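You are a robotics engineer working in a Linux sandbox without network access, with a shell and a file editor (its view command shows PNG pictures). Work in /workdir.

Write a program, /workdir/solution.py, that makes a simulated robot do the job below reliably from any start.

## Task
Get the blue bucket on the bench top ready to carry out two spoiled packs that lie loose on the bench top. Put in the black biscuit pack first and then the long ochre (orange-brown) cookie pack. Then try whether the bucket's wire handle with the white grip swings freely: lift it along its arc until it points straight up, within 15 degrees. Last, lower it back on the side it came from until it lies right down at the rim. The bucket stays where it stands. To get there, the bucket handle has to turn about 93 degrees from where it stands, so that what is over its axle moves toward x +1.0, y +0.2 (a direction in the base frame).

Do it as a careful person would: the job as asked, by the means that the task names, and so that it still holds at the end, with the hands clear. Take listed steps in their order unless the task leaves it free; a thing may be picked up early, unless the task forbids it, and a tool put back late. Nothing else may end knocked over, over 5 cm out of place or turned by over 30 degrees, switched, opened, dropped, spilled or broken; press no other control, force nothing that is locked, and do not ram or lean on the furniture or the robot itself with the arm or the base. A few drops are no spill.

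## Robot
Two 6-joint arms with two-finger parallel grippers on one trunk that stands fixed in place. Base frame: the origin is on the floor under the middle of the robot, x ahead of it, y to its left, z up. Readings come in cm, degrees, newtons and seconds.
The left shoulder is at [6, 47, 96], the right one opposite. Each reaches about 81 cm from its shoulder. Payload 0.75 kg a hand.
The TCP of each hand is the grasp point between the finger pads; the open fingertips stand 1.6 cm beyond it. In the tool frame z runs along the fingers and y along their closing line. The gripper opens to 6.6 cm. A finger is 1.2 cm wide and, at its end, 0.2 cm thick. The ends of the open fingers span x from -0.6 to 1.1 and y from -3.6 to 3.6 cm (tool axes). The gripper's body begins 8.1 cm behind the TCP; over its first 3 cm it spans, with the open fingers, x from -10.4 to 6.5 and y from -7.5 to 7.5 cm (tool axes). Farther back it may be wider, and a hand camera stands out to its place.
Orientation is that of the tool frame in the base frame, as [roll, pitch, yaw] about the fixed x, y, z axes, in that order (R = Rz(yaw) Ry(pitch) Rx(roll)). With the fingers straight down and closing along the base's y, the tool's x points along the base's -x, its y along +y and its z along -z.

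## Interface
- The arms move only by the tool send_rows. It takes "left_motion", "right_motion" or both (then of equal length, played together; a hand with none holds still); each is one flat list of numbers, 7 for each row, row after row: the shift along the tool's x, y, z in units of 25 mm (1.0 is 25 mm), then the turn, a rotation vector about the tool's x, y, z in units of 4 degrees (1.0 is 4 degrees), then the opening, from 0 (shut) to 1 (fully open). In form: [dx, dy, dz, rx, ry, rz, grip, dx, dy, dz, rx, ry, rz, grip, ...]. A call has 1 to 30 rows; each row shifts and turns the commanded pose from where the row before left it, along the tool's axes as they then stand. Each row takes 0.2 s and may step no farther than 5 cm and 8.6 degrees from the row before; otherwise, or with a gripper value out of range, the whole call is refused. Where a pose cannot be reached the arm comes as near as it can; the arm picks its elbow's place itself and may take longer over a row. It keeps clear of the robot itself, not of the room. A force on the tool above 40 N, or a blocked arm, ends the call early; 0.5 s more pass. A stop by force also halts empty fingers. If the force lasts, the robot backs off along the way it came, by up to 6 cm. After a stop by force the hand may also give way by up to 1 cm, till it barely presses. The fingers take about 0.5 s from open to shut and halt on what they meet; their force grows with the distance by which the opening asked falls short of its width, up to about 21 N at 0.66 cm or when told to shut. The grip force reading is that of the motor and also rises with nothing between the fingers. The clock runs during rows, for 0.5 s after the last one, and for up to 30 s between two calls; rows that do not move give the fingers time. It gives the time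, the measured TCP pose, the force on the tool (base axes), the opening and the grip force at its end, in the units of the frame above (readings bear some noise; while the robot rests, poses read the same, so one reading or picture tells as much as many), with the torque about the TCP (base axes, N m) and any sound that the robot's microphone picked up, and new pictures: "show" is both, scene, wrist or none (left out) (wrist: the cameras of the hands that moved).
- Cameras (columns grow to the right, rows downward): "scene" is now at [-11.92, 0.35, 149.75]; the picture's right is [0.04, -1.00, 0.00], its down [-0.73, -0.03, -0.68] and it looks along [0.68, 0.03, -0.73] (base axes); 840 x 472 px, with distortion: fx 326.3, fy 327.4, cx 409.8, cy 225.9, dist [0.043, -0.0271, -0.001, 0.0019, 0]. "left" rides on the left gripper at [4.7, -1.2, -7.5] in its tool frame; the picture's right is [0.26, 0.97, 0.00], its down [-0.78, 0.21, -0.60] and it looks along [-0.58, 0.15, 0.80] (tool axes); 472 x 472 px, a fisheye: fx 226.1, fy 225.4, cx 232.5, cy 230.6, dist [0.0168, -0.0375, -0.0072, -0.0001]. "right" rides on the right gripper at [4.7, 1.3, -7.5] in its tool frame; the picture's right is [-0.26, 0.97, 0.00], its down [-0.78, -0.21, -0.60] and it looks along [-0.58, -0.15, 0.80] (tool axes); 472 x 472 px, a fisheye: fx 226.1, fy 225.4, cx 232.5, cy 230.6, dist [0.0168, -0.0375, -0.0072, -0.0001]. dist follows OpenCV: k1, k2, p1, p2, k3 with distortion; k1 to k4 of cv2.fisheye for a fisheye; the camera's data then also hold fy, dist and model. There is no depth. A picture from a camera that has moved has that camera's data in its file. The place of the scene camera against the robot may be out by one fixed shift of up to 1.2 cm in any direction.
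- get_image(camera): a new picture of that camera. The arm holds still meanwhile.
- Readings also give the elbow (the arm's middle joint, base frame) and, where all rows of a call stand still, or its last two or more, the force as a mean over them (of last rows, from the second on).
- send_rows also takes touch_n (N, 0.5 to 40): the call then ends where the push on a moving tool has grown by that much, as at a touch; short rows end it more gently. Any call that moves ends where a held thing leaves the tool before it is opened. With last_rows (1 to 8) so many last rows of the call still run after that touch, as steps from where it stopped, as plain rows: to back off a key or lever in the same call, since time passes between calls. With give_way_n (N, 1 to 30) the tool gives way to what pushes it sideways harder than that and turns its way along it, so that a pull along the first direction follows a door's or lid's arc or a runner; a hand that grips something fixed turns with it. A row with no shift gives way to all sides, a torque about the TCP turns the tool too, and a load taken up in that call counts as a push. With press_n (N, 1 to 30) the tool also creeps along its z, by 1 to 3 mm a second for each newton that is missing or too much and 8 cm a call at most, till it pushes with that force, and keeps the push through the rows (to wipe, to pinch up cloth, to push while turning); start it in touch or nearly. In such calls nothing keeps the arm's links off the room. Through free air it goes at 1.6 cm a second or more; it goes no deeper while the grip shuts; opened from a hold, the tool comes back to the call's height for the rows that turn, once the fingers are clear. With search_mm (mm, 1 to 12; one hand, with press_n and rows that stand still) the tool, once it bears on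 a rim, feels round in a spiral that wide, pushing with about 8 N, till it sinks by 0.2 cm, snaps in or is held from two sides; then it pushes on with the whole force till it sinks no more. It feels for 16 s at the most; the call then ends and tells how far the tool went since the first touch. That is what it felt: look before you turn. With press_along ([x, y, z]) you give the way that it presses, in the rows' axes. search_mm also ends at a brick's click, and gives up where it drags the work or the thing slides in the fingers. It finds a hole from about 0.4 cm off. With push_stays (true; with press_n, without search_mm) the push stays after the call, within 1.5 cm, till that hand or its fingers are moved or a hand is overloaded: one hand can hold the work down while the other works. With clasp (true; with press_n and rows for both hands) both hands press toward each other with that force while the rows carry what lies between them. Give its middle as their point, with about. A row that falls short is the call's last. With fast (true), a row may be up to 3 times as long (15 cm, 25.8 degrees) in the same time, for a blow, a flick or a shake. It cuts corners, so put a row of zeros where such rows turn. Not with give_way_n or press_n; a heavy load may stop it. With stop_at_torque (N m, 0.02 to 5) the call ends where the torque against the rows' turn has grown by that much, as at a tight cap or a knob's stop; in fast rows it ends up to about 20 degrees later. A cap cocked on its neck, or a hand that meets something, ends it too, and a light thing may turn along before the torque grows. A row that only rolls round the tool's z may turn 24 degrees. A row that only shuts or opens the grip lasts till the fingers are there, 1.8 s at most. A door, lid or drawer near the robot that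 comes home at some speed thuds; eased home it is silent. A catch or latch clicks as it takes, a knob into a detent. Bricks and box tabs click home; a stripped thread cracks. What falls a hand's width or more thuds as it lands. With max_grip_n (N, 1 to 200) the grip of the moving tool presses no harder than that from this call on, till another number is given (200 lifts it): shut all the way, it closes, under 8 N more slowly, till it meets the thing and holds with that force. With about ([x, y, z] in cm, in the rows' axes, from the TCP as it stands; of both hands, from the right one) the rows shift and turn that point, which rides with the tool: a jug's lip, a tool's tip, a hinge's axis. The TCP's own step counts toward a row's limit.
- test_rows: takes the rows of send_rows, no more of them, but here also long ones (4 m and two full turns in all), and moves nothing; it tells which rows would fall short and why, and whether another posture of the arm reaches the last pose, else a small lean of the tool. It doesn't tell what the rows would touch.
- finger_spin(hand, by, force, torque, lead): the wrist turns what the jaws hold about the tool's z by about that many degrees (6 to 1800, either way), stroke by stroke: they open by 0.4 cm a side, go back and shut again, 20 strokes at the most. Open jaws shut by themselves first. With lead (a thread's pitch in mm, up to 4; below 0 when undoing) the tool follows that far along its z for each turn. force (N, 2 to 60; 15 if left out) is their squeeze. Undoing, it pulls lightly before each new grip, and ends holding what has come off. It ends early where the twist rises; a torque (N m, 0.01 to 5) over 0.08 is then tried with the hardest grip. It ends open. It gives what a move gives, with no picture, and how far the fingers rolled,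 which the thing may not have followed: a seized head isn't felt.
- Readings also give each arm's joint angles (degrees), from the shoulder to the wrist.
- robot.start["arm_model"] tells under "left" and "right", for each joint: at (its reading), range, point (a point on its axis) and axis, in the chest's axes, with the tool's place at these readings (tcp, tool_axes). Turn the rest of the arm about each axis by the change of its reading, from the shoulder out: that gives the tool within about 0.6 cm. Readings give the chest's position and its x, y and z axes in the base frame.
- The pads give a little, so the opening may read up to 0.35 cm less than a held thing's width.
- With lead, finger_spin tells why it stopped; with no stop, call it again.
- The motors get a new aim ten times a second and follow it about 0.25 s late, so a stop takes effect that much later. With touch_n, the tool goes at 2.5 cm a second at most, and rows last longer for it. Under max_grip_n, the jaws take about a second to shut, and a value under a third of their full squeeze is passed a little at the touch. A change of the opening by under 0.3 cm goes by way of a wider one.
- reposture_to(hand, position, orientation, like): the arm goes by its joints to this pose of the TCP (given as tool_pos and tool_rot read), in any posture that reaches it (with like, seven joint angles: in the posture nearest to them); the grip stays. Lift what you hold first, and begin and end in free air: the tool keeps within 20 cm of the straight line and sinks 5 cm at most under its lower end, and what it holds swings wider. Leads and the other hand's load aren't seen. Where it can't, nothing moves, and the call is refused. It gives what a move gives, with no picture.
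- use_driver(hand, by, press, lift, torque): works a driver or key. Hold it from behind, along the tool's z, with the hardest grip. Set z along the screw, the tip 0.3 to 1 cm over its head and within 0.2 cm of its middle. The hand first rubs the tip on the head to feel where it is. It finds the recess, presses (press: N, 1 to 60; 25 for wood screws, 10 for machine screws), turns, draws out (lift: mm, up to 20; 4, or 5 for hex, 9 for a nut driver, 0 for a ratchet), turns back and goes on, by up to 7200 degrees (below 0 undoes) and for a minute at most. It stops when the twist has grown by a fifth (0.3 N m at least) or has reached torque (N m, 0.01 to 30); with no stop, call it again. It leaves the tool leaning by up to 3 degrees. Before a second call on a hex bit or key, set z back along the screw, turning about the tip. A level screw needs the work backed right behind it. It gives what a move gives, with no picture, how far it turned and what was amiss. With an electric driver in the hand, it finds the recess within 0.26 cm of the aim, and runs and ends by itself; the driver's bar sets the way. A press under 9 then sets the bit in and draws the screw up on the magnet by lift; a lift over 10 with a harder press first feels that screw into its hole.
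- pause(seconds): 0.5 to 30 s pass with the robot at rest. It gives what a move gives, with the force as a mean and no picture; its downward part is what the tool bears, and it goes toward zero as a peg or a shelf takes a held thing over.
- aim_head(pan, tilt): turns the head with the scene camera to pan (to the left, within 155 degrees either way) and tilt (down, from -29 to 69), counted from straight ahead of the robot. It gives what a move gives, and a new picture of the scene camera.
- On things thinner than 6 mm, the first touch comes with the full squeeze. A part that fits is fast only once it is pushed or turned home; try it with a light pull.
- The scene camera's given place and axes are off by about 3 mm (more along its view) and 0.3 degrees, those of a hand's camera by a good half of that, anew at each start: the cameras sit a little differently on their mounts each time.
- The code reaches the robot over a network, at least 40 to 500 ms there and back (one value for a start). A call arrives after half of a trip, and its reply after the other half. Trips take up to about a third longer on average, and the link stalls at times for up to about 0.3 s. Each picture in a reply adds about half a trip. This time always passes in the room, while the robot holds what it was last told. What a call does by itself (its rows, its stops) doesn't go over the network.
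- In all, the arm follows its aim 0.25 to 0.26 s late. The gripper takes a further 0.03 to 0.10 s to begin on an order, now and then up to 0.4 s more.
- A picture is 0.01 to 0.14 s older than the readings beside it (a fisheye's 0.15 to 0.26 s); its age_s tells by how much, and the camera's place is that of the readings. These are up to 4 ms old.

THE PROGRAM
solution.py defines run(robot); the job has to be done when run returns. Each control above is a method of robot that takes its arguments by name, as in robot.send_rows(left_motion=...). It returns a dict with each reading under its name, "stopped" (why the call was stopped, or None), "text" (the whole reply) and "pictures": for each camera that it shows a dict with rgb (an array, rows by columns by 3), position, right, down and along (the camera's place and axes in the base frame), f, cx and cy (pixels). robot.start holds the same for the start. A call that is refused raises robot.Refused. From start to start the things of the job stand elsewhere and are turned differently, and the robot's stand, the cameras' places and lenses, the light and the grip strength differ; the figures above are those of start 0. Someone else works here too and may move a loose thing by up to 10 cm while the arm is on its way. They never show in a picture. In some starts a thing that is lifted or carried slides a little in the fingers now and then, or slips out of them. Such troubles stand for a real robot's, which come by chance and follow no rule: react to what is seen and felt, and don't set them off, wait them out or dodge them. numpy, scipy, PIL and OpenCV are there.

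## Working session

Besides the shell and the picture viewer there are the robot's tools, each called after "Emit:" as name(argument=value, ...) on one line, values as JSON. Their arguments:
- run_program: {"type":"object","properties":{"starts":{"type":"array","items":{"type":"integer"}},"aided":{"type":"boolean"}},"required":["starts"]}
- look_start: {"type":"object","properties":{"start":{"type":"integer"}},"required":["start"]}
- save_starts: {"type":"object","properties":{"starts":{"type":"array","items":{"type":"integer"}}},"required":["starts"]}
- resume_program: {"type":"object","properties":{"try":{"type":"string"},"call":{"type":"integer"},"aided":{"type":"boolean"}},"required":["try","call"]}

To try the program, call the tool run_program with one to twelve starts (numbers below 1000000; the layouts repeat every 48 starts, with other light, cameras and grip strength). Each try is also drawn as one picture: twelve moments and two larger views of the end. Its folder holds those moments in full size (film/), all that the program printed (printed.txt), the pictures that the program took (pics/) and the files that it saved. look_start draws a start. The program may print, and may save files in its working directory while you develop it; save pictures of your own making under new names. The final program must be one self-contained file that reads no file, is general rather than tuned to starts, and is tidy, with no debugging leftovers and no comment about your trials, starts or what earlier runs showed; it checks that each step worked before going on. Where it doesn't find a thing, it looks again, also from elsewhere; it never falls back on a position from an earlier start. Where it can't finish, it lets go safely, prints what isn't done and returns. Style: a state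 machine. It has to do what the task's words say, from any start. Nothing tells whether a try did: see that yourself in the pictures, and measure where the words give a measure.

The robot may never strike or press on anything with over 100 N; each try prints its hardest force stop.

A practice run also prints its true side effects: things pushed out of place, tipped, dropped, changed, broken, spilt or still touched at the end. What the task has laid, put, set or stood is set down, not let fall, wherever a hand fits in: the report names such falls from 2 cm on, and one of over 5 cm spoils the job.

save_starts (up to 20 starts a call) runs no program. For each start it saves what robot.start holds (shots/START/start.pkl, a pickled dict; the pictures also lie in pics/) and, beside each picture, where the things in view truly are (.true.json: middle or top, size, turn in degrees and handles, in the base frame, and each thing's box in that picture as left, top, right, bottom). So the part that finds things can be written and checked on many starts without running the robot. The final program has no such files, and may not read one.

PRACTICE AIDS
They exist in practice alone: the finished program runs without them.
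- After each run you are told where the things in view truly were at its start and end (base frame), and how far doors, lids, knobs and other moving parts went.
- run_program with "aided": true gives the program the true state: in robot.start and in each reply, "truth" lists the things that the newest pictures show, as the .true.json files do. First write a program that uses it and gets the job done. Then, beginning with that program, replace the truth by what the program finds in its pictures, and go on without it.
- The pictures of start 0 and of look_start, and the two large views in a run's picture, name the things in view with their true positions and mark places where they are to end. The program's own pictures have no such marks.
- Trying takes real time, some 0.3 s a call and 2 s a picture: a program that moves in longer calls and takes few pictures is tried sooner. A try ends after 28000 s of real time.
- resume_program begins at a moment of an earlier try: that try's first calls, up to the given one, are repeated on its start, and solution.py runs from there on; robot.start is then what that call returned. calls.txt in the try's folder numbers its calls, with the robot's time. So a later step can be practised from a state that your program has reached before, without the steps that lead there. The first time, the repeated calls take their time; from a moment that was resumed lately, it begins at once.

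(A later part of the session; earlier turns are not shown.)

```bash
cd /workdir; cat dev/src/30_see.py dev/src/35_survey.py dev/src/37_find.py
```

```text
# ---------------------------------------------------------------- pictures

def disc(radius):
    return cv2.getStructuringElement(cv2.MORPH_ELLIPSE, (2 * radius + 1, 2 * radius + 1))


def sample(image, pixels):
    coordinates = [pixels[..., 1], pixels[..., 0]]
    if image.ndim == 2:
        return map_coordinates(image, coordinates, order=1, mode="nearest")
    return np.stack([map_coordinates(image[..., k], coordinates, order=1, mode="nearest") for k in range(3)], -1)


def fingers_in_picture(cam, opening):
    """The pixels of a hand's camera, given in the tool frame, that show the gripper or lie outside the lens."""
    rows, columns = np.indices(cam["rgb"].shape[:2])
    hidden = (np.hypot(rows - cam["cy"], columns - cam["cx"]) > 0.98 * cam["f"]).astype(np.uint8)
    finger = finger_points(opening)[:len(FINGER_SHAPE)]
    edges = between(finger[:, None], finger[None], 7).reshape(-1, 3)
    for part in (edges, edges * [1, -1, 1]):
        for depth in np.arange(-6.0, 1.0):
            piece = part[(part[:, 2] >= depth - 0.1) & (part[:, 2] <= depth + 1.7)]
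            cv2.fillConvexPoly(hidden, cv2.convexHull(project(cam, piece).astype(np.int32)), 1)
    hidden[sight_lines(cam, np.dstack([columns, rows]))[..., 2] < 0.08] = 1
    return cv2.dilate(hidden, disc(5)) > 0


@dataclass(frozen=True, eq=False)
class View:
    """A picture with its colours scaled so that the bench is white (1), and the pixels that show no scene.

    A hand's view also has the arm's posture as it was read, and its camera is given in the tool frame.
    """
    name: str
    cam: dict
    colour: np.ndarray
    hidden: np.ndarray
    posture: np.ndarray = None

    @classmethod
    def of(cls, name, cam, hidden, posture=None):
        rgb = cv2.GaussianBlur(cam["rgb"].astype(np.float32), (0, 0), 0.8)
        level = rgb.mean(-1)
        pale = (np.ptp(rgb, axis=-1) < 0.3 * level) & (level > 70) & (rgb.max(-1) < 245) & ~hidden
        white = 170.0
        if pale.sum() > 3000:
            white = np.median(rgb[pale] / level[pale][:, None], 0) * np.percentile(level[pale], 70)
        return cls(name, cam, rgb / np.float32(white), hidden, posture)

    @classmethod
    def of_scene(cls, cam):
        hidden = np.ones(cam["rgb"].shape[:2], bool)
        hidden[2:-2, 2:-2] = False
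        return cls.of("scene", cam, hidden)

    @classmethod
    def of_hand(cls, side, cam, posture, opening):
        pos, axes = tool_pose(side, posture)
        cam = placed(cam, (cam["position"] - pos) @ axes, axes.T)
        return cls.of(side, cam, fingers_in_picture(cam, opening), posture)

    def shows(self, pixels):
        return sample(self.hidden.astype(np.float32), pixels) == 0


def silhouette(cam, points):
    """The pixels whose sight lines meet the convex hull of the points, about."""
    local = (points - cam["position"]) @ camera_axes(cam).T
    depth = np.maximum(local[:, 2:], 0.2 * np.linalg.norm(local, axis=1, keepdims=True))
    hull = cv2.convexHull((local[:, :2] / depth).astype(np.float32))[:, 0]
    corners = unit(np.column_stack([hull, np.ones(len(hull))]))
    rays = between(corners, np.roll(corners, -1, 0), 12).reshape(-1, 3) @ camera_axes(cam)
    mask = np.zeros(cam["rgb"].shape[:2], np.uint8)
    return cv2.fillPoly(mask, [np.round(project(cam, cam["position"] + 50 * rays)).astype(np.int32)], 1)


def blobs_within(mask, region, least=25):
    """The blobs of a mask that lie mostly in a region."""
    count, labels = cv2.connectedComponents(mask.astype(np.uint8))
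    size, within = (np.bincount(labels.ravel(), w, count) for w in (None, (region > 0).ravel()))
    return (mask > 0) & ((size >= least) & (within > 0.6 * size))[labels]


def blue_mask(view):
    red, green, blue = np.moveaxis(view.colour, -1, 0)
    mask = (blue - red > 0.11 * (blue + red + 0.15)) & (blue > 1.1 * green) & ~view.hidden
    return cv2.morphologyEx(mask.astype(np.uint8), cv2.MORPH_OPEN, disc(1))


def tones(view):
    """For each pixel its lightness, how warm its colour is, and how far that lies from red towards yellow."""
    red, green, blue = np.moveaxis(view.colour, -1, 0)
    return view.colour.mean(-1), (red - blue) / (red + blue + 0.1), (green - blue) / (np.abs(red - blue) + 0.02)


def edge_rays(view, mask):
    """Sight lines along the outer edge of the blobs of a mask, where nothing hides that edge."""
    if mask.sum() < 500:
        return np.zeros((0, 3))
    mask = cv2.morphologyEx(mask.astype(np.uint8), cv2.MORPH_CLOSE, disc(4))
    contours = [c[:, 0] for c in cv2.findContours(mask, cv2.RETR_EXTERNAL, cv2.CHAIN_APPROX_NONE)[0]]
    pixels = np.vstack(contours)[::3].astype(float)
    outward = np.vstack([np.roll(c, -3, 0) - np.roll(c, 3, 0) for c in contours])[::3, ::-1] * [-1, 1]
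    outward = outward / (np.linalg.norm(outward, axis=1, keepdims=True) + 1e-9)
    across = sample(view.colour, pixels[:, None] + outward[:, None] * np.arange(-3, 3.1, 0.5)[:, None])
    inner, outer = across[:, :1], across[:, -1:]
    share = ((across - outer) * (inner - outer)).sum(-1) / (((inner - outer) ** 2).sum(-1) + 1e-6)
    edge = pixels + outward * np.clip(0.5 * np.clip(share, 0, 1).sum(1) - 3.1, -2, 2)[:, None]
    return sight_lines(view.cam, edge[view.shows(pixels + 3 * outward)])


def beyond(rays, points):
    """By what angle (radians) sight lines pass outside the convex hull of points, all seen from the origin."""
    middle = unit(points.mean(0))
    first = unit(np.cross(middle, np.eye(3)[np.abs(middle).argmin()]))
    flat = points @ np.array([first, np.cross(middle, first)]).T / np.maximum(points @ middle, 0.5)[:, None]
    corners = points[cv2.convexHull(flat.astype(np.float32), returnPoints=False)[:, 0]]
    return (rays @ unit(np.cross(np.roll(corners, -1, 0), corners)).T).max(1)


def bucket_parts(yaw):
    """Points on the bucket's tapered body, and on its rim with the spout, from the middle of its foot."""
    around = np.arange(0, 360, 4.0)
    out = heading(yaw + around)
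    rim = (13.29 + np.exp(-((around - 180) / 15.3) ** 2))[:, None] * out + 25.9 * UP
    bead = 0.66 * heading(np.array([-90, -45, 0, 30, 60, 90, 120]))
    return np.vstack([10.19 * out, 13.28 * out + 25.5 * UP]), np.vstack([rim + r * out + z * UP for r, z, _ in bead])


def in_sight(view, cam, bucket, points):
    """Whether points outside the bucket are in the picture and not behind the bucket."""
    back = unit(cam["position"] - points)[..., None, :] * np.arange(1.5, 32, 1.5)[:, None]
    return (bucket.outside(points[..., None, :] + back).min(-1) > 0.15) & view.shows(project(cam, points))


def handle_contrast(view, cam, bucket, lift):
    """How clearly (0 to 1) points along the handle stand out from both its sides, and which of them are in sight.

    The bucket's yaw or the lift may be an array of guesses.
    """
    along = np.arange(-88, 89, 4.0)
    on_grip = np.abs(along) < GRIP_SPAN
    shape = WIRE_RADIUS * heading(along)
    shape[on_grip, 0] = WIRE_RADIUS
    axes = bucket.handle_axes(lift)
    points = carried(shape, bucket.axle, axes)
    tangents = heading(90 + along * ~on_grip) @ inverse(axes)
    middle = project(cam, points)
    across = project(cam, points + 0.2 * unit(np.cross(tangents, points - cam["position"]))) / 0.2 - middle / 0.2
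    reach = np.where(on_grip, 1.2, 0.3)[:, None] + 1.5 / np.linalg.norm(across, axis=-1, keepdims=True)
    best = 0.0
    for shift in (-0.17, 0.0, 0.17):
        left, centre, right = (sample(view.colour, middle + across * (shift + k * reach)) for k in (-1, 0, 1))
        ridge = np.maximum(centre - np.maximum(left, right), np.minimum(left, right) - centre)
        best = np.maximum(best, ridge.max(-1))
    return np.clip(best / 0.2, 0, 1), in_sight(view, cam, bucket, points)


# ---------------------------------------------------------------- the bucket as the yardstick

class Survey:
    """A Kalman filter over the bucket's place and the errors of the cameras and joints.

    Each picture of the bucket's outline tells where its camera truly is. The bucket's turn is voted on apart.
    """
    FOOT, SCENE = slice(0, 2), slice(2, 8)
    JOINTS = {"left": slice(8, 16), "right": slice(22, 30)}
    MOUNT = {"left": slice(16, 22), "right": slice(30, 36)}
    ARM_SPREAD = [1.6, 1.4, 1.6, 4.0, 2.0, 2.5, 0.5, 0.6] + [0.15, 0.15, 0.2, 0.12, 0.12, 0.12]
    VIEW_SPREAD = np.repeat([0.07, 0.15], 3)
    YAWS = np.arange(0.0, 360.0)

    def __init__(self):
        self.state = np.zeros(36)
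        self.cov = np.diag(np.array([1, 1] + [0.7] * 3 + [0.25] * 3 + 2 * self.ARM_SPREAD) ** 2)
        self.votes = np.zeros(360)

    @property
    def bucket(self):
        return Bucket(np.append(self.state[self.FOOT], BENCH_Z), self.YAWS[self.votes.argmax()])

    def pose(self, view, state):
        """Where a view's camera truly is, and the rotation that takes its given axes into the base frame."""
        if view.name == "scene":
            error = state[self.SCENE]
            return view.cam["position"] + error[:3], from_rotvec(error[3:])
        error, q = state[self.MOUNT[view.name]], view.posture
        pos, axes = tool_pose(view.name, q + joint_errors(view.name, q, state[self.JOINTS[view.name]]))
        return pos + axes @ (view.cam["position"] + error[:3]), axes @ from_rotvec(error[3:])

    def camera(self, view):
        return placed(view.cam, *self.pose(view, self.state))

    def mount(self, side, shift):
        """Take the shift of a hand's camera as known, before any of its pictures."""
        index = np.arange(36)[self.MOUNT[side]][:3]
        self.state[index] = shift
        self.cov[index, index] = 0.07 ** 2

    def restart(self, view):
        """Forget the bucket's place, and start from the largest blue blob over the bench in a scene view."""
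        _, _, stats, middles = cv2.connectedComponentsWithStats(cv2.morphologyEx(blue_mask(view), cv2.MORPH_CLOSE, disc(2)))
        places = on_level(self.camera(view), middles[1:], BENCH_Z + 16)
        areas = stats[1:, cv2.CC_STAT_AREA] * (np.abs(places[:, 1]) < 50)
        if areas.max(initial=0) < 2000:
            return False
        self.state[self.FOOT] = places[areas.argmax(), :2]
        self.cov[self.FOOT, :] = self.cov[:, self.FOOT] = 0
        self.cov[self.FOOT, self.FOOT] = 16 * np.eye(2)
        self.votes[:] = 0
        return self.add(view)

    def loosen(self, by):
        """Allow for the bucket having been nudged."""
        self.cov[self.FOOT, self.FOOT] += by ** 2 * np.eye(2)

    def add(self, view, resting=True):
        """Take in a picture of the bucket; false if it doesn't show the bucket where that is thought to be."""
        rotation = self.pose(view, self.state)[1]

        def seen_from(state):
            p, r = self.pose(view, state)
            return np.concatenate([p - np.append(state[self.FOOT], BENCH_Z), to_rotvec(r @ rotation.T)])

        def camera(z):
            return placed(view.cam, bucket.foot + z[:3], from_rotvec(z[3:]) @ rotation)

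        def misses(z, parts):
            turned = rays @ (from_rotvec(z[3:]) @ rotation).T
            return np.minimum(*(beyond(turned, part - z[:3]) for part in parts)) * sharpness

        def residuals(w, parts, scale):
            r = misses(expected + root @ w, parts) / scale
            return np.concatenate([0.35 * np.sign(r) * np.sqrt(np.log1p(r * r)), w])

        z = expected = seen_from(self.state)
        slope = np.array([seen_from(self.state + 0.01 * step) - expected for step in np.eye(36)]).T / 0.01
        spread = slope @ self.cov @ slope.T + np.diag(self.VIEW_SPREAD ** 2)
        root, w, blue, bucket = np.linalg.cholesky(spread), np.zeros(6), blue_mask(view), self.bucket
        parts, votes = bucket_parts(bucket.yaw), 0.0
        sharpness = min(view.cam["f"], 10 * bucket.outside(bucket.foot + expected[:3]))
        for scale, margin in ((10.0, 25), (3.0, 8), (1.2, 6), (0.7, 6)):
            region = cv2.dilate(silhouette(camera(z), bucket.foot + np.vstack(parts)), disc(margin))
            rays = edge_rays(view, blobs_within(blue, region))
            if len(rays) < 70:
                return False
            fit = least_squares(residuals, w, args=(parts, scale), max_nfev=20)
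            w, z = fit.x, expected + root @ fit.x
            if scale == 1.2 and resting:
                spout = [np.log1p(misses(z, bucket_parts(yaw)) ** 2).sum() for yaw in self.YAWS[::4]]
                contrast, shown = handle_contrast(view, camera(z), replace(bucket, yaw=self.YAWS), REST_LIFT)
                votes = ((contrast - 0.35) * shown).sum(-1) - 0.2 * np.interp(self.YAWS, self.YAWS[::4], spout, period=360)
                parts = bucket_parts(self.YAWS[(self.votes + votes).argmax()])
        if (np.abs(misses(z, parts)) < 1.0).mean() < 0.55 or w @ w > 30:
            return False
        gain = self.cov @ slope.T @ np.linalg.inv(spread)
        self.state = self.state + gain @ (z - expected)
        self.cov = self.cov - gain @ (spread - root @ np.linalg.inv(fit.jac.T @ fit.jac) @ root.T) @ gain.T
        self.votes += votes
        return True


# ---------------------------------------------------------------- finding the other things

FINGERTIP_OUTLINE = np.array([(1.54, 4.47, -1.34), (0.85, 3.4, 1.66), (-0.04, 3.3, 1.66), (-0.72, 3.48, -0.34)])


def mount_shift(views):
    """How far a hand's camera sits from its given place, from where the open fingertips show in its pictures."""
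    light, cam = np.max([view.colour.mean(-1) for view in views], 0), views[0].cam

    def cost(shifts):
        total = 0.0
        for side in (1, -1):
            corners = FINGERTIP_OUTLINE * [1, side, 1]
            points = between(corners[:-1], corners[1:], 12)[:, 1:-1].reshape(-1, 3)
            ahead = points + 0.1 * np.repeat(np.diff(corners, axis=0), 10, 0)
            outward = unit(project(cam, ahead) - project(cam, points))[:, ::-1] * [-side, side]
            outer, inner = (sample(light, project(cam, points - shifts[:, None]) + k * outward) for k in (1.2, -1.2))
            total = total + ((inner - outer) / (inner + outer + 0.1)).mean(-1)
        return total

    return search(cost, np.zeros(3), 0.22, rounds=16, count=150)[0]


def find_carton(view, cam):
    """The middle of the carton's front foot: where there is cardboard above and bench around. Or None."""
    level, warmth, hue = tones(view)
    card = (warmth > 0.13) & (warmth < 0.38) & (hue > 0.33) & (level < 0.75)
    bench = (np.abs(warmth) < 0.09) & (level > 0.45)
    signs = (card.astype(np.float32) - bench) * ~view.hidden
    inner = np.vstack([box_edges((0, -11.5, 0.7), (0, 11.5, 10), 1.0), box_edges((1, 12.2, 1), (12, 12.2, 8), 1.5)])
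    outer = np.vstack([box_edges((-2.5, -13, 0), (-1, 13, 0), 1.0), box_edges((0, -13.6, 0), (0, -13, 5), 0.7),
                       box_edges((0, 13.3, 0), (12, 14.5, 0), 1.5)])
    feet = np.stack(np.meshgrid(np.arange(45, 85, 0.8), np.arange(-70, -15, 0.8), [BENCH_Z]), -1).reshape(-1, 1, 3)
    fit = sample(signs, project(cam, feet + inner)).mean(-1) - sample(signs, project(cam, feet + outer)).mean(-1)
    return feet[fit.argmax(), 0] if fit.max() > 0.8 else None


def pack_masks(kind, view, cam, world):
    """The pixels that show the pack, and those that tell nothing: sheen, deep shadow, and the dark beyond the bench."""
    level, warmth, hue = tones(view)
    hidden, reach = view.hidden, 6 if view.name == "scene" else 14
    if kind is BLACK:
        # Its shadow may be as dark as the pack, but is smooth, while its rim, print and glints are sharp.
        grey, sharp = (warmth > -0.08) & (warmth < 0.18), np.hypot(*np.gradient(np.log(level + 0.05))) > 0.1
        sharp = cv2.erode(cv2.morphologyEx((sharp | (level < 0.27)).astype(np.uint8), cv2.MORPH_CLOSE, disc(2)), disc(2)) > 0
        core = grey & (level < 0.27) & (warmth < 0.14)
        likely, doubtful = grey & sharp, (warmth > -0.08) & (level < 0.33)
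        rows, columns = np.indices(level.shape)
        beyond_bench = world.on_bench(on_level(cam, np.dstack([columns, rows]), BENCH_Z)) < 1
        hidden = hidden | beyond_bench & (sharp | (level < 0.33))
    else:
        orange = (hue > 0.33) & (hue < 0.8)
        core, likely, doubtful = (orange & (warmth > least) for least in (0.4, 0.22, 0.12))
    near = (cv2.dilate((core & ~hidden).astype(np.uint8), disc(reach)) > 0) & ~hidden
    mask = cv2.morphologyEx((likely & near).astype(np.uint8), cv2.MORPH_CLOSE, disc(3))
    return binary_fill_holes(cv2.morphologyEx(mask, cv2.MORPH_OPEN, disc(1))), doubtful & near | hidden


def covered(weights, cam, points):
    """The sum of the weights within the outline of the points, and the number of pixels there."""
    corners = cv2.convexHull(project(cam, points).astype(np.float32))[:, 0]
    low = np.clip(np.floor(corners.min(0)).astype(int), 0, np.array(weights.shape[::-1]) - 1)
    high = np.maximum(corners.max(0).astype(int), low) + 2
    patch = weights[low[1]:high[1], low[0]:high[0]]
    inside = np.zeros(patch.shape, np.uint8)
    cv2.fillConvexPoly(inside, np.round(16 * (corners - low)).astype(np.int32), 1, shift=4)
    return patch[inside > 0].sum(), cv2.contourArea(corners) + 1


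def fit_pack(kind, weights, cam, near, flat):
    """The place and turn at which a standing or a flat pack covers the most weight, and that weight."""
    def cost(trials):
        return [-covered(weights, cam, Pack.resting(kind, *trial, flat).outline())[0] for trial in trials]

    starts = [(*near[:2], yaw) for yaw in range(0, 180, 15)]
    found, price = search(cost, starts[np.argmin(cost(starts))], (1.2, 1.2, 10), rounds=12, count=48)
    return Pack.resting(kind, *found, flat), -price


def find_pack(kind, view, cam, world, before=None):
    """The pack as it rests on the open bench, or None. One that was seen before is sought near there."""
    mask, neutral = pack_masks(kind, view, cam, world)
    _, labels, stats, middles = cv2.connectedComponentsWithStats(mask.astype(np.uint8))
    places = on_level(cam, middles, BENCH_Z + 3.5)
    areas = stats[:, cv2.CC_STAT_AREA] * (np.linalg.norm(places - cam["position"], axis=1) / cam["f"]) ** 2
    plausible = ((world.on_bench(places) > -1) & (replace(world, packs=()).clearance(places - 2.5 * UP) > -1)
                 & (areas > 20) & (areas < 500) & (places[:, 0] < world.carton[0] + 20) & (places[:, 1] < 68))
    bucket = silhouette(cam, world.bucket.foot + np.vstack(bucket_parts(0.0))) > 0
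    best, best_fit = None, 0.22
    for blob in np.flatnonzero(plausible[1:]) + 1:
        behind = np.linalg.norm((places[blob] - cam["position"])[:2]) > world.bucket.polar(cam["position"])[0]
        weights = np.where(mask, 1.0, (neutral | bucket & behind) - 1.0)
        fits = [fit_pack(kind, weights, cam, places[blob], flat) for flat in (False, True)]
        pack, total = fits[int(fits[1][1] > 1.12 * fits[0][1])]
        inside, area = covered(labels == blob, cam, pack.outline())
        fit = (total - 0.5 * min(stats[blob, cv2.CC_STAT_AREA] - inside, area)) / area
        if before is not None:
            fit -= 0.04 * short_of(11, np.linalg.norm(pack.centre - before.centre))
        if fit > best_fit:
            best, best_fit = pack, fit
    return best


def pack_share(pack, view, cam, world):
    """How much of what should be the pack in a picture has its colour."""
    mask, neutral = pack_masks(pack.kind, view, cam, world)
    return covered(mask, cam, pack.outline())[0] / (covered(mask | ~neutral, cam, pack.outline())[0] + 1)


def find_in_bucket(kind, view, cam, bucket):
    """The pack as it lies in the bucket, seen from over its mouth and taken to be flat on the floor; or None."""
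    red, _, blue = np.moveaxis(cv2.GaussianBlur(view.colour, (0, 0), 1.3), -1, 0)
    rows, columns = np.nonzero(((red - blue) / (red + blue + 0.025) > (-0.14 if kind is BLACK else 0.35)) & ~view.hidden)
    pixels = np.column_stack([columns, rows])
    places, mouth = on_level(cam, pixels, FLOOR_Z + 5), on_level(cam, pixels, RIM_Z)
    places = places[(bucket.inside(places) > 0) & (bucket.inside(mouth) > 1.5)]
    if len(places) * (np.linalg.norm(cam["position"] - bucket.foot - 5 * UP) / cam["f"]) ** 2 < 15:
        return None
    middle = places.mean(0)
    pack = Pack.resting(kind, *middle[:2], bearing(np.linalg.svd(places - middle, full_matrices=False)[2][0]), flat=True)
    return replace(pack, centre=pack.centre + (FLOOR_Z - BENCH_Z) * UP)


def bucket_has_moved(view, cam, bucket):
    """Whether much blue shows next to where the bucket should be. An arm in front of it does not matter."""
    outline = silhouette(cam, bucket.foot + np.vstack(bucket_parts(bucket.yaw)))
    blue = blobs_within(blue_mask(view), cv2.dilate(outline, disc(45)), least=500)
    return (blue & (cv2.dilate(outline, disc(4)) == 0)).sum() > 0.03 * outline.sum()


def bucket_tilt(view, cam, bucket):
    """The level rotation vector by which the bucket's outline is tipped over the edge of its foot; 0 if that is hidden."""
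    def misses(guess, scale):
        rotation = from_rotvec([*guess[2:], 0])
        foot = bucket.foot + [*guess[:2], FOOT_RADIUS * np.hypot(*rotation[2, :2])] - cam["position"]
        r = np.minimum(*(beyond(rays, foot + part @ rotation.T) for part in parts)) * cam["f"] / scale
        return np.concatenate([np.sign(r) * np.sqrt(np.log1p(r * r)), guess * [1, 1, 0.4, 0.4]])

    parts, found = bucket_parts(bucket.yaw), np.zeros(4)
    region = cv2.dilate(silhouette(cam, bucket.foot + np.vstack(parts)), disc(20))
    rays = edge_rays(view, blobs_within(blue_mask(view), region))
    for scale in (5.0, 2.0, 0.8) if len(rays) > 50 else ():
        found = least_squares(misses, found, args=(scale,), max_nfev=20).x
    return found[2:]


def handle_rests(view, cam, bucket):
    """Whether the picture speaks for the handle lying on its own side, rather than standing or lying opposite."""
    contrast, shown = handle_contrast(view, cam, bucket, np.linspace(REST_LIFT, 180 - REST_LIFT, 5))
    return ((contrast - 0.35) * shown).sum(-1).argmax() == 0
```

```bash
cd /workdir; for r in 025 032 033 034 035 036; do python3 dev/lg2.py $r | sed 's/.*SW /SW /' | cut -c1-700; done
```

```text
start30 | l(4.5,50)4.8T | err0.3,z0.0 | >> choose: no arm can get at the ochre cookie pack | >> choose: no arm can get at the ochre cookie pack | >> choose: no arm can get at the ochre cookie pack | >> choose: no arm can get at the ochre cookie pack | >> choose: no arm can get at the ochre cookie pack | >> choose: no arm can get at the ochre cookie pack | >> choose: no arm can get at the ochre cookie pack | >> choose: no arm can get at the ochre cookie pack | >> choose: no arm can get at the ochre cookie pack | >> choose: no arm can get at the ochre cookie pack | >> choose: no arm can get at the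 ochre cookie pack | >> choose: no arm can get at the ochre cookie pack
SW l -1 [60., 53., 4., 1.] | P 0 T 0.36 out -0.01 | P 5 T 0.36 out 0.13 | stage 3 tilt 1.7 err [0.15 0.05 -0.3 ] w 0.34 0.36
SW l 1 [40., 39., 1., 14.] | P 0 T 0.36 out -0.02 | P 5 T 0.36 out 0.15
SW l 1 [37., 34., 2., 12.] | P 0 T 0.36 out -0.13 | stage 5 tilt 1.1 err [-0.1 -0.13 -0.04] w 0.32 0.36 | P 5 T 0.36 out 0.10
SW r -1 [34., 26., -0., -0.] | P 0 T 0.36 out -0.01 | stage 1 tilt 1.1 err [0.07 0.11 -0.23] w 0.3 0.36 | stage 2 tilt 1.2 err [0.09 0.02 0.03] w 0.3 0.36 | stage 3 tilt 1.3 err [0.13 0.02 0.02] w 0.3 0.36 | P 5 T 0.36 out 0.07 | stage 4 tilt 1.5 err [0.08 0.18 -0.38] w 0.3 0.36 | stage 3 tilt 1.4 err [0.11 -0.02 -0.05] w 0.3 0.36 | stage 0 tilt 1.2 err [0.06 -0.05 0.08] w 0.3 0.36
SW r -1 [-60., -61., 3., 2.] | P 0 T 0.36 out -0.00 | stage 1 tilt 1.1 err [-0.19 -0.09 -0.08] w 0.32 0.36 | stage 2 tilt 1.6 err [-0.11 0.04 0.08] w 0.32 0.36 | stage 3 tilt 1.5 err [-0.03 0.06 0.21] w 0.32 0.36 | stage 4 tilt 1.6 err [-0.03 -0.05 -0.07] w 0.32 0.36 | stage 5 tilt 1.4 err [0. -0.02 -0.02] w 0.32 0.36 | P 5 T 0.36 out -0.10 | stage 4 tilt 1.2 err [-0.32 0.01 0.39] w 0.33 0.36 | stage 3 tilt 1.2 err [-0.07 -0.04 0.29] w 0.33 0.36 | stage 2 tilt 1.9 err [-0. -0.03 0.19] w 0.33 0.36 | P 5 False 0.21 out 0.20 | >> lower_handle: the fingertips can't take the wire past the rim
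SW l 1 [-40., -35., -1., -1.] | P 0 T 0.36 out -0.06 | P 5 T 0.36 out 0.00
SW l 1 [38., 33., 1., 18.] | P 0 T 0.36 out -0.13 | stage 1 tilt 1.2 err [-0.15 0.05 -0.01] w 0.32 0.36 | stage 2 tilt 1.1 err [-0.16 0.08 -0.03] w 0.32 0.36 | stage 3 tilt 1.8 err [-0.03 -0.07 0.12] w 0.32 0.36 | P 0 T 0.21 out 0.04 | stage 1 tilt 1.1 err [-0.15 0.13 0.1 ] w 0.32 0.21 | stage 3 tilt 1.7 err [-0.12 -0.09 -0.03] w 0.32 0.21 | stage 4 tilt 1.2 err [0.04 0. 0.01] w 0.32 0.21 | stage 5 tilt 1.1 err [0.05 0.04 -0. ] w 0.32 0.21 | P 5 False 0.21 out 0.10 | >> lower_handle: the wire slipped off over the rim
SW r -1 [-35., -34., 2., 9.] | P 0 T 0.36 out -0.12 | P 5 T 0.36 out 0.13
SW l 1 [45., 41., -7., -6.] | P 0 T 0.36 out 0.04 | stage 3 tilt 1.0 err [-0. 0.15 0.11] w 0.31 0.36 | P 5 T 0.36 out 0.11 | stage 3 tilt 1.0 err [0. 0.26 -0.34] w 0.34 0.36
SW r -1 [-71., -51., 4., -21.] | P 0 T 0.36 out -0.08 | stage 1 tilt [0.1 -0.1] err 0.6 w 0.34 0.36
SW r -1 [-69., -52., -2., -16.] | P 0 T 0.36 out -0.06
SW l -1 [62., 48., -6., -4.] | P 0 T 0.36 out 0.09
SW l 1 [-30., -2., 1., 1.] | P 0 T 0.36 out -0.00 | P 5 T 0.36 out 0.09 | stage 4 tilt [0.1 -0.3] err 0.6 w 0.34 0.36
SW r -1 [45., 40., 1., 1.] | P 0 T 0.36 out -0.04 | stage 4 tilt [3.1 1.2] err 0.4 w 0.35 0.36 | P 0 T 0.21 out 0.08 | P 5 T 0.21 out -0.01
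SW l -1 [31., 14., 3., 3.] | P 0 T 0.36 out -0.03 | stage 4 tilt [2.1 -0.9] err 0.5 w 0.34 0.36 | stage 5 tilt [5.4 -2.3] err 0.1 w 0.34 0.36 | P 0 T 0.21 out 0.05 | P 5 T 0.21 out 0.10
SW l -1 [35., 11., 2., 15.] | P 0 T 0.36 out -0.01 | stage 3 tilt [2.5 -1.4] err 0.6 w 0.34 0.36 | stage 4 tilt [5.7 -2.9] err 0.1 w 0.34 0.36 | P 0 T 0.21 out 0.06 | stage 4 tilt [1.6 -0.9] err 0.6 w 0.34 0.21 | stage 5 tilt [5.8 -2.8] err 0.1 w 0.34 0.21 | P 0 T 0.06 out 0.17 | P 5 T 0.06 out 0.04
SW l 1 [38., 33., -8., -4.] | P 0 False 0.36 out -0.08 | P 0 T 0.53 out -0.15 | stage 4 tilt [0.6 1.5] err 0.1 w 0.3 0.53 | P 5 T 0.53 out 0.15
start62 | r(0,90)4.2T | >> grasp: the black biscuit pack is not between the fingers | r(0,90)4.2T | >> choose: no arm can get at the black biscuit pack | r(0,90)4.2T | >> choose: no arm can get at the black biscuit pack | r(0,90)4.2T | >> choose: no arm can get at the black biscuit pack | >> choose: no arm can get at the black biscuit pack | r(0,90)4.2T | >> choose: no arm can get at the black biscuit pack | >> choose: no arm can get at the black biscuit pack | r(0,90)4.2T | >> choose: no arm can get at the black biscuit pack | r(0,90)4.2T | >> choose: no arm can get at the black biscuit pack | r(0,90)4.2T | >> choose: no arm can get at the black biscuit pack | r(0,90)4.2T | >> choose: no ar
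SW l -1 [41., 35., -1., -1.] | P 0 T 0.36 out 0.00 | P 5 T 0.36 out 0.03
SW l 1 [40., 36., -7., -7.] | P 0 T 0.36 out 0.06 | P 5 T 0.36 out -0.02
SW l 1 [-41., -35., -1., -1.] | P 0 T 0.36 out -0.02 | P 5 T 0.36 out 0.06
SW r 1 [36., 23., -9., -9.] | P 0 T 0.36 out -0.07 | P 5 T 0.36 out 0.15
SW l -1 [32., 22., -0., -0.] | P 0 T 0.36 out 0.05 | P 5 False 0.36 out -0.08 | >> lower_handle: the wire slipped off over the rim
SW r 1 [34., 21., -9., -10.] | P 0 T 0.36 out -0.14 | P 5 T 0.36 out 0.09
```

```bash
cd /workdir; ls runs | tail -30; ls runs/036_start72 runs/036_start72/pics | head -120; tail -30 runs/036_start72/log.txt | cut -c1-260
```

```text
025_start34
025_start4
025_start8
026_start19
027_start19
028_start19
029_start26
030_start26
031_start26
032_start10
032_start13
032_start16
032_start22
032_start26
032_start30
033_start13
034_start21
034_start34
035_start48
035_start52
035_start54
035_start55
035_start57
035_start62
036_start62
036_start63
036_start66
036_start68
036_start72
036_start73
runs/036_start72:
calls.txt
dbg.pkl
film
film.png
log.txt
pics
printed.txt
solution.py

runs/036_start72/pics:
000_left.json
000_left.png
000_right.json
000_right.png
000_scene.json
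000_scene.png
001_scene.json
001_scene.png
005_left.json
005_left.png
009_left.json
009_left.png
015_left.json
015_left.png
019_left.json
019_left.png
026_right.json
026_right.png
030_right.json
030_right.png
034_right.json
034_right.png
038_right.json
038_right.png
041_scene.json
041_scene.png
047_right.json
047_right.png
052_right.json
052_right.png
057_right.json
057_right.png
061_right.json
061_right.png
068_scene.json
068_scene.png
071_right.json
071_right.png
079_right.json
079_right.png
080_right.json
080_right.png
083_scene.json
083_scene.png
088_left.json
088_left.png
093_left.json
093_left.png
097_left.json
097_left.png
102_left.json
102_left.png
109_scene.json
109_scene.png
112_left.json
112_left.png
120_left.json
120_left.png
121_left.json
121_left.png
124_scene.json
124_scene.png
127_scene.json
127_scene.png
128_scene.json
128_scene.png
130_left.json
130_left.png
131_scene.json
131_scene.png
142_scene.json
142_scene.png
144_scene.json
144_scene.png
146_scene.json
146_scene.png
148_scene.json
148_scene.png
150_scene.json
150_scene.png
192_scene.json
192_scene.png
choose t44 cpu16 l [ 30.9  46.5 115.6] w 6.6 ('left', Hold(offset=5, slope=40, camera_down=True), 5.1, True)
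   seen (array([49.82, 38.01]), 107, np.False_)
reach t212 cpu1 l [ 49.3  36.1 101.2] w 6.6 (array([49.82, 38.01]), 107, np.False_)
   share 0.91
   share 0.91
   share 0.76
   shut 2.73 5.7 [48.36 42.71 89.22]
grasp t240 cpu1 l [48.3 42.7 94.4] w 2.63 
   release at [46.14 -0.6  96.78] err [-0.2  -0.2   0.81] w 2.5 planned COM [48.69 -3.45 93.36]
      TRUE held left ('chocol', ([48.1, -1.4, 89.1], 92.9, None)) ('bucket', ([47.5, -1.0, 98.2], None, 116.0)) ('cookie', ([49.3, -3.0, 95.0], 99.9, None)) ('bucket', 93.0)
put_in t272 cpu2 l [ 43.5   2.7 122.2] w 6.58 
>> The ochre cookie pack is in the bucket.
      TRUE in left ('chocol', ([48.1, -1.4, 89.1], 92.9, None)) ('bucket', ([47.8, -1.2, 98.2], None, 117.0)) ('cookie', ([49.0, -2.4, 95.6], 100.1, None)) ('bucket', 93.0)
check_bucket t281 cpu1 l [ 47.6  -0.5 117. ] w 6.58 (array([48.37, -3.3 ]), 119)
plan_swing t308 cpu7 l [ 56.9  17.4 108.4] w 1.82 ('left', -1, array([32., 22., -0., -0.]), Bucket(foot=array([47.57, -1.42, 85.  ]), yaw=np.float64(28.0)))
   shut 0.31 33.0 [ 55.72  12.4  108.79]
   pinch_at 0 True bite 0.36 out 0.05
pinch t327 cpu1 l [ 55.7  12.4 108.8] w 0.31 
pass_rim t345 cpu2 l [ 54.9  12.1 114.1] w 1.01 
   shut 0.34 32.8 [ 44.49   6.63 122.38]
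>> The handle swings up freely.
raise_handle t364 cpu0 l [ 44.5   6.6 122.4] w 0.86 
   shut 0.0 25.7 [ 55.02  12.11 113.44]
   pinch_at 5 False bite 0.36 out -0.08
lower_handle t396 cpu0 l [ 55.   12.1 113.4] w 0.0 
>> Trouble in lower_handle: the wire slipped off over the rim
recover t397 cpu0 l [ 55.   12.1 113.4] w 0.0 
leave_wire t402 cpu0 l [ 55.9  19.1 114.6] w 1.69 
check_handle t406 cpu0 l [ 30.   47.1 115.6] w 1.69 
>> The handle lies at the rim again. All is done.
```

```bash
cd /workdir; cat dev/t45.py dev/tw.py; tail -60 runs/036_start72/calls.txt | cut -c1-160
```

```text
exec(open('/workdir/dev/tw.py').read())
run=sys.argv[1]
def tilt4(view, cam, bucket):
    def misses(guess, scale):
        rotation = from_rotvec([*guess[2:], 0])
        foot = bucket.foot + [*guess[:2], FOOT_RADIUS * np.hypot(*rotation[2, :2])] - cam["position"]
        r = np.minimum(*(beyond(rays, foot + part @ rotation.T) for part in parts)) * cam["f"] / scale
        return np.concatenate([np.sign(r) * np.sqrt(np.log1p(r * r)), guess * [1, 1, 0.4, 0.4]])
    parts, found = bucket_parts(bucket.yaw), np.zeros(4)
    region = cv2.dilate(silhouette(cam, bucket.foot + np.vstack(parts)), disc(20))
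    rays = edge_rays(view, blobs_within(blue_mask(view), region))
    for scale in (5.0, 2.0, 0.8) if len(rays) > 50 else ():
        found = least_squares(misses, found, args=(scale,), max_nfev=20).x
    return found, len(rays)
fs=sorted(glob.glob(f'runs/{run}/pics/*_scene.json'))
ids=[int(f.split('/')[-1][:3]) for f in fs]
S=None
for k,(i,f) in enumerate(zip(ids,fs)):
    if i<int(sys.argv[2]) or i>int(sys.argv[3]): continue
    v=View.of_scene(loadpic(f[:-5]))
    if S is None: S=Survey(); S.restart(v); print(S.bucket)
    r,n=tilt4(v,S.camera(v),S.bucket)
    rim=r[:2]+np.radians([r[3],-r[2]])*26
    print(i,n,'foot',r[:2].round(2),'rot',r[2:].round(1),'rim shift',rim.round(2))
exec(open('/workdir/dev/load.py').read())
import time
def world(s):
    T=true(s); b=T['bucket']; f=[t for n,t in T.items() if 'carton' in n][0]['pivot']
    P=tuple(Pack.resting(k,*T[n]['centre'][:2],T[n]['yaw']) for k,n in ((BLACK,'chocolate biscuit pack'),(OCHRE,'cookie pack')))
    return World(Bucket(np.array([*b['centre'][:2],85.]),b['yaw']-90),np.array([f[0],f[1],85.]),P)
104 312.8 s get_image
105 314.7 s aim_head
106 316.6 s send_rows
107 318.2 s send_rows
108 319.6 s send_rows
109 321.1 s send_rows
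110 322.3 s send_rows
111 323.5 s send_rows
112 324.7 s send_rows
113 326.1 s send_rows
114 327.4 s pause
115 329.2 s send_rows
116 330.5 s aim_head
117 332.4 s send_rows
118 333.7 s aim_head
119 335.5 s send_rows
120 336.9 s aim_head
121 338.7 s send_rows
122 340.0 s aim_head
123 342.1 s send_rows
124 343.4 s aim_head
125 345.4 s send_rows
126 346.6 s send_rows
127 348.4 s send_rows
128 350.2 s send_rows
129 352.1 s send_rows
130 353.9 s send_rows
131 355.7 s send_rows
132 357.5 s send_rows
133 359.3 s send_rows
134 360.8 s send_rows
135 362.1 s pause
136 363.7 s send_rows
137 365.1 s send_rows
138 366.9 s send_rows
139 368.8 s send_rows
140 370.5 s send_rows
141 372.4 s send_rows
142 374.2 s send_rows
143 376.1 s send_rows
144 377.9 s send_rows
145 379.4 s send_rows
146 380.7 s send_rows
147 381.9 s send_rows
148 383.1 s send_rows
149 384.4 s send_rows
150 385.5 s send_rows
151 386.8 s send_rows
152 388.1 s send_rows
153 389.2 s send_rows
154 390.5 s send_rows
155 391.7 s send_rows
156 393.0 s send_rows
157 394.5 s send_rows
158 395.8 s pause
159 397.1 s pause
160 399.6 s send_rows
161 402.0 s send_rows
162 405.6 s send_rows
163 406.9 s aim_head
```

```bash
cd /workdir; OMP_NUM_THREADS=1 python3 dev/t45.py 036_start72 128 200; cat dev/e15.py
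```

```text
Bucket(foot=array([48.24, -0.99, 85.  ]), yaw=np.float64(37.0))
128 140 foot [-0.03  0.09] rot [ 0.2 -0. ] rim shift [-0.05  0.01]
131 140 foot [-0.03  0.1 ] rot [ 0.2 -0.1] rim shift [-0.06  0.01]
142 141 foot [-0.06  0.1 ] rot [ 0.3 -0.1] rim shift [-0.09 -0.02]
144 141 foot [-0.14  0.14] rot [0.3 0. ] rim shift [-0.12  0.02]
146 140 foot [-0.09  0.19] rot [ 0.4 -0.1] rim shift [-0.14  0.01]
148 140 foot [-0.07  0.12] rot [ 0.2 -0.2] rim shift [-0.19  0.03]
150 140 foot [-0.05  0.09] rot [ 0.1 -0.2] rim shift [-0.13  0.02]
192 140 foot [-0.23  0.15] rot [ 0.3 -0.1] rim shift [-0.26  0.01]


# probe: handle only, with the truth after each creep
def run(robot):
    J = Job(robot)
    if robot.start['t'] > 10: J.packs_left = []
    old = Arm.creep
    def creep(A, path):
        old(A, path)
        if J.stage is not None:
            r = robot.get_image(camera='scene'); T = {t['name']: t for t in r.get('truth', [])}
            b = T.get('bucket', {}); h = [t.get('now') for n, t in T.items() if 'handle' in n]
            log('      @', J.stage, 'w', A.width, b.get('centre'), b.get('yaw'), h)
    Arm.creep = creep
    J.run()
```

```bash
cd /workdir; for r in 032 035 036; do python3 dev/lg2.py $r | sed 's/| SW .*//' | cut -c1-420; done; grep -n -A3 -B3 "release" runs/036_start73/log.txt | cut -c1-250;  grep -n -A3 -B3 "release" runs/036_start62/log.txt | cut -c1-250
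```

```text
start10 | r(1.5,45)6.2F | err0.0,z0.0 | h:88.9/88.3 B39.6,-5.2 | r(3.5,75)3.6T | err0.3,z-0.3 | h:89.9/88.3 B39.6,-5.2 | i:89.1/88.3 B39.6,-5.2 | l(5,40)4.6T | err0.1,z1.1 | h:89.0/94.7 B39.6,-5.2 | i:88.9/90.4 B39.8,-5.7 
start13 | r(4.5,50)5.1T | err0.3,z-0.3 | h:91.6/88.3 B54.6,-10.0 | i:89.1/88.3 B54.6,-10.0 | l(0,90)4.8F | err0.2,z-0.1 | h:89.1/88.4 B54.6,-10.0 | r(4.5,50)4.5T | err1.1,z1.1 | h:89.0/95.1 B54.6,-10.0 | i:88.5/91.4 B54.6,-9.8 
start16 | r(5,40)6.5T | err0.1,z-0.3 | h:92.4/88.3 B49.8,1.7 | i:89.1/88.3 B49.8,1.7 | l(2.5,70)5.6T | err0.2,z0.3 | h:89.0/94.7 B49.8,1.7 | i:89.2/95.5 B49.5,2.1 
start22 | l(5,40)5.8T | err0.2,z-0.3 | h:91.8/88.3 B56.2,6.7 | i:89.1/88.3 B56.2,6.7 | l(5,40)6.2T | err0.7,z0.3 | h:88.9/95.7 B56.2,6.5 | STOP [-36. 48. 35. -5. 70. 87.] stopped in row 4 (left hand): the forc | i:88.6/91.1 B56.0,5.3 
start26 | r(4.5,50)6.8F | err0.2,z0.1 | h:88.8/88.3 B52.0,2.9 | l(5,40)5.7T | err0.3,z-0.2 | h:92.2/88.3 B52.0,2.9 | i:89.1/88.3 B52.0,2.9 | l(5,40)5.7T | err0.4,z0.4 | h:89.2/95.4 B52.0,2.9 | i:88.3/92.7 B52.6,3.0 
start30 | l(5,40)5.3T | >> grasp: the black biscuit pack is not between the fingers | r(2.5,70)4.5F | err0.1,z-0.1 | h:88.8/88.3 B45.5,9.0 | l(2.5,70)3.9T | err0.4,z-0.3 | h:90.2/88.3 B45.5,9.0 | i:89.1/88.3 B45.5,9.0 | l(4,62)3.8T | err0.2,z0.7 | h:89.1/94.9 B45.5,9.0 | i:89.0/92.7 B45.5,9.0 
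start48 | l(5,40)5.3T | err0.1,z-0.2 | h:92.1/88.3 B44.2,7.9 | i:89.1/88.3 B44.2,7.9 | l(4,62)3.7T | err0.4,z0.7 | h:89.0/92.3 B44.2,7.9 | i:89.1/92.6 B44.2,7.9 
start52 | r(5,40)5.8T | err0.1,z-0.5 | h:91.6/88.3 B56.0,-5.8 | i:89.1/88.3 B56.0,-5.8 | r(5,40)5.8T | err0.6,z0.0 | h:89.2/95.1 B56.0,-5.8 | i:89.3/94.6 B56.1,-5.5 
start54 | r(5,40)5.7T | err0.1,z-0.1 | h:91.4/88.3 B48.6,1.0 | i:87.6/88.3 B48.6,1.0 | l(3.5,75)5.2T | err0.3,z-0.3 | h:87.6/92.8 B48.3,1.3 | i:87.6/92.0 B48.2,1.3 
start55 | r(4.5,50)5.3T | err0.2,z-0.3 | h:91.6/88.3 B49.4,-2.4 | i:89.1/88.3 B49.4,-2.4 | l(3.5,75)6.3T | err0.1,z-0.1 | h:89.1/94.8 B49.4,-2.4 | i:89.2/95.5 B49.0,-2.0 
start57 | r(4.5,50)5.3T | >> grasp: the black biscuit pack is not between the fingers | r(4.5,50)5.3T | err0.2,z-0.2 | h:91.8/88.3 B51.9,-5.7 | i:89.1/88.3 B51.9,-5.7 | l(0,90)5.6F | err0.1,z-0.2 | h:89.1/88.3 B51.9,-5.7 | r(4.5,50)5.3T | err0.5,z0.6 | h:89.1/95.1 B51.9,-5.7 | i:89.1/95.0 B52.6,-6.1 
start62 | r(0,90)4.2T | >> grasp: the black biscuit pack is not between the fingers | r(0,90)4.2T | >> choose: no arm can get at the black biscuit pack | r(0,90)4.2T | >> choose: no arm can get at the black biscuit pack | r(0,90)4.2T | >> choose: no arm can get at the black biscuit pack | >> choose: no arm can get at the black biscuit pack | r(0,90)4.2T | >> choose: no arm can get at the black biscuit pack | >> choos
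start62 | r(0,90)4.2T | err0.2,z-0.0 | h:90.9/88.3 B37.2,-3.1 | i:89.1/88.3 B37.2,-3.1 | l(3.5,75)4.5T | err0.5,z1.3 | h:89.1/94.4 B37.2,-3.1 | i:89.1/90.3 B37.1,-2.9 
start63 | r(1,118)6.4F | err0.1,z-0.1 | h:89.1/88.3 B53.9,6.2 | l(4.5,50)5.6T | err0.2,z-0.2 | h:91.8/88.3 B53.9,6.2 | i:89.1/88.3 B53.9,6.2 | l(4.5,50)6.1T | err0.2,z0.3 | h:89.1/95.7 B53.9,6.2 | i:88.6/92.3 B54.4,6.4 
start66 | l(5,40)5.4T | err0.1,z-0.0 | h:92.3/88.3 B53.7,9.8 | i:89.1/88.3 B53.7,9.8 | l(3.5,75)4.9T | err0.5,z1.1 | h:89.1/93.7 B53.7,9.8 | i:89.1/92.6 B53.7,9.8 
start68 | r(4.5,50)5.1T | >> grasp: the black biscuit pack is not between the fingers | r(4.5,50)5.1T | err0.4,z0.0 | h:91.6/88.3 B47.4,-2.0 | i:89.1/88.3 B47.4,-2.0 | l(5,40)5.6T | STOP [-10. 6. 134. -84. 35. 123.] stopped in row 1 (left hand): the he | err0.4,z1.1 | h:89.1/95.3 B47.4,-2.0 | i:89.1/95.6 B47.4,-2.0 
start72 | r(4.5,50)5.2T | err0.2,z-0.2 | h:91.6/88.3 B47.5,-1.0 | i:89.1/88.3 B47.5,-1.0 | l(5,40)5.1T | err0.3,z0.8 | h:89.1/95.0 B47.5,-1.0 | i:89.1/95.6 B47.8,-1.2 
start73 | r(0,90)5.4T | err0.1,z-0.1 | h:92.2/88.3 B47.3,-5.8 | i:89.1/88.3 B47.2,-5.9 | l(0,90)4.7F | err0.2,z0.0 | h:89.1/88.6 B47.2,-5.9 | r(4.5,50)4.4T | err0.7,z0.8 | h:89.1/94.4 B47.2,-5.9 | i:89.1/95.6 B48.6,-7.3 
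10-   share 0.84
11-   shut 2.1 30.9 [ 48.79 -29.04  90.65]
12-grasp t123 cpu1 r [ 48.9 -29.2  95.7] w 2.11 
13:   release at [44.91 -7.08 94.02] err [-0.05 -0.03 -0.15] w 2.12 planned COM [45.05 -6.91 91.93]
14-      TRUE held right ('chocol', ([45.1, -7.3, 92.2], 96.4, None)) ('bucket', ([47.3, -5.8, 98.2], None, -90.0)) ('cookie', ([39.3, 29.0, 88.3], None, -58.0)) ('bucket', 93.0)
15-put_in t159 cpu5 r [ 43.9  -7.  125.8] w 6.56 
16->> The black biscuit pack is in the bucket.
--
25-   share 0.87
26-   shut 2.92 5.7 [39.47 29.71 89.24]
27-grasp t244 cpu1 l [39.5 29.7 94.8] w 3.25 
28:   release at [34.4  20.26 89.5 ] err [-0.12  0.16  0.  ] w 2.81 planned COM [34.39 20.27 88.35]
29-      TRUE held left ('chocol', ([44.9, -6.1, 89.1], 92.9, None)) ('bucket', ([47.2, -5.9, 98.2], None, -90.0)) ('cookie', ([34.4, 20.1, 88.6], 92.1, None)) ('bucket', 93.0)
30-set_down t263 cpu0 l [34.4 20.1 98.6] w 6.6 
31-choose t175 cpu0 r [ 30.3 -47.  115.8] w 6.56 ('right', Hold(offset=4.5, slope=50, camera_down=True), 4.4, True)
--
36-   share 0.84
37-   shut 2.96 5.7 [31.86 16.29 89.51]
38-grasp t318 cpu3 r [31.8 16.1 94.3] w 2.96 
39:   release at [46.22 -3.98 96.37] err [-0.48  0.5   0.77] w 2.4 planned COM [49.32 -4.45 92.94]
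40-      TRUE held right ('chocol', ([45.4, -6.5, 89.1], 93.2, None)) ('bucket', ([47.2, -5.9, 98.2], None, -90.0)) ('cookie', ([50.2, -3.6, 94.4], 99.7, None)) ('bucket', 93.0)
41-put_in t350 cpu2 r [ 43.4  -4.  124.6] w 6.6 
42->> The ochre cookie pack is in the bucket.
10-   share 0.96
11-   shut 2.08 31.7 [ 41.48 -27.94  90.65]
12-grasp t124 cpu2 r [ 41.4 -28.   95.6] w 2.1 
13:   release at [36.89 -4.95 92.99] err [ 0.23 -0.07 -0.01] w 2.06 planned COM [36.99 -4.84 90.9 ]
14-      TRUE held right ('chocol', ([36.6, -5.6, 90.9], 95.3, None)) ('bucket', ([37.2, -3.1, 98.2], None, 86.0)) ('cookie', ([40.3, 35.0, 88.3], None, 132.0)) ('bucket', 93.0)
15-put_in t156 cpu5 r [ 36.5  -4.5 126.5] w 6.59 
16->> The black biscuit pack is in the bucket.
--
26-   share 0.90
27-   shut 2.88 5.9 [42.55 31.68 89.05]
28-grasp t215 cpu0 l [42.5 31.7 94.4] w 2.88 
29:   release at [37.88 -2.78 96.11] err [-0.21 -0.45  1.32] w 2.6 planned COM [36.04 -1.35 93.26]
30-      TRUE held left ('chocol', ([36.5, -4.6, 89.1], 93.6, None)) ('bucket', ([37.2, -3.1, 98.2], None, 86.0)) ('cookie', ([35.6, -0.9, 94.4], 100.4, None))
31-put_in t247 cpu4 l [ 35.9  -1.5 127.9] w 6.59 
32->> The ochre cookie pack is in the bucket.
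```

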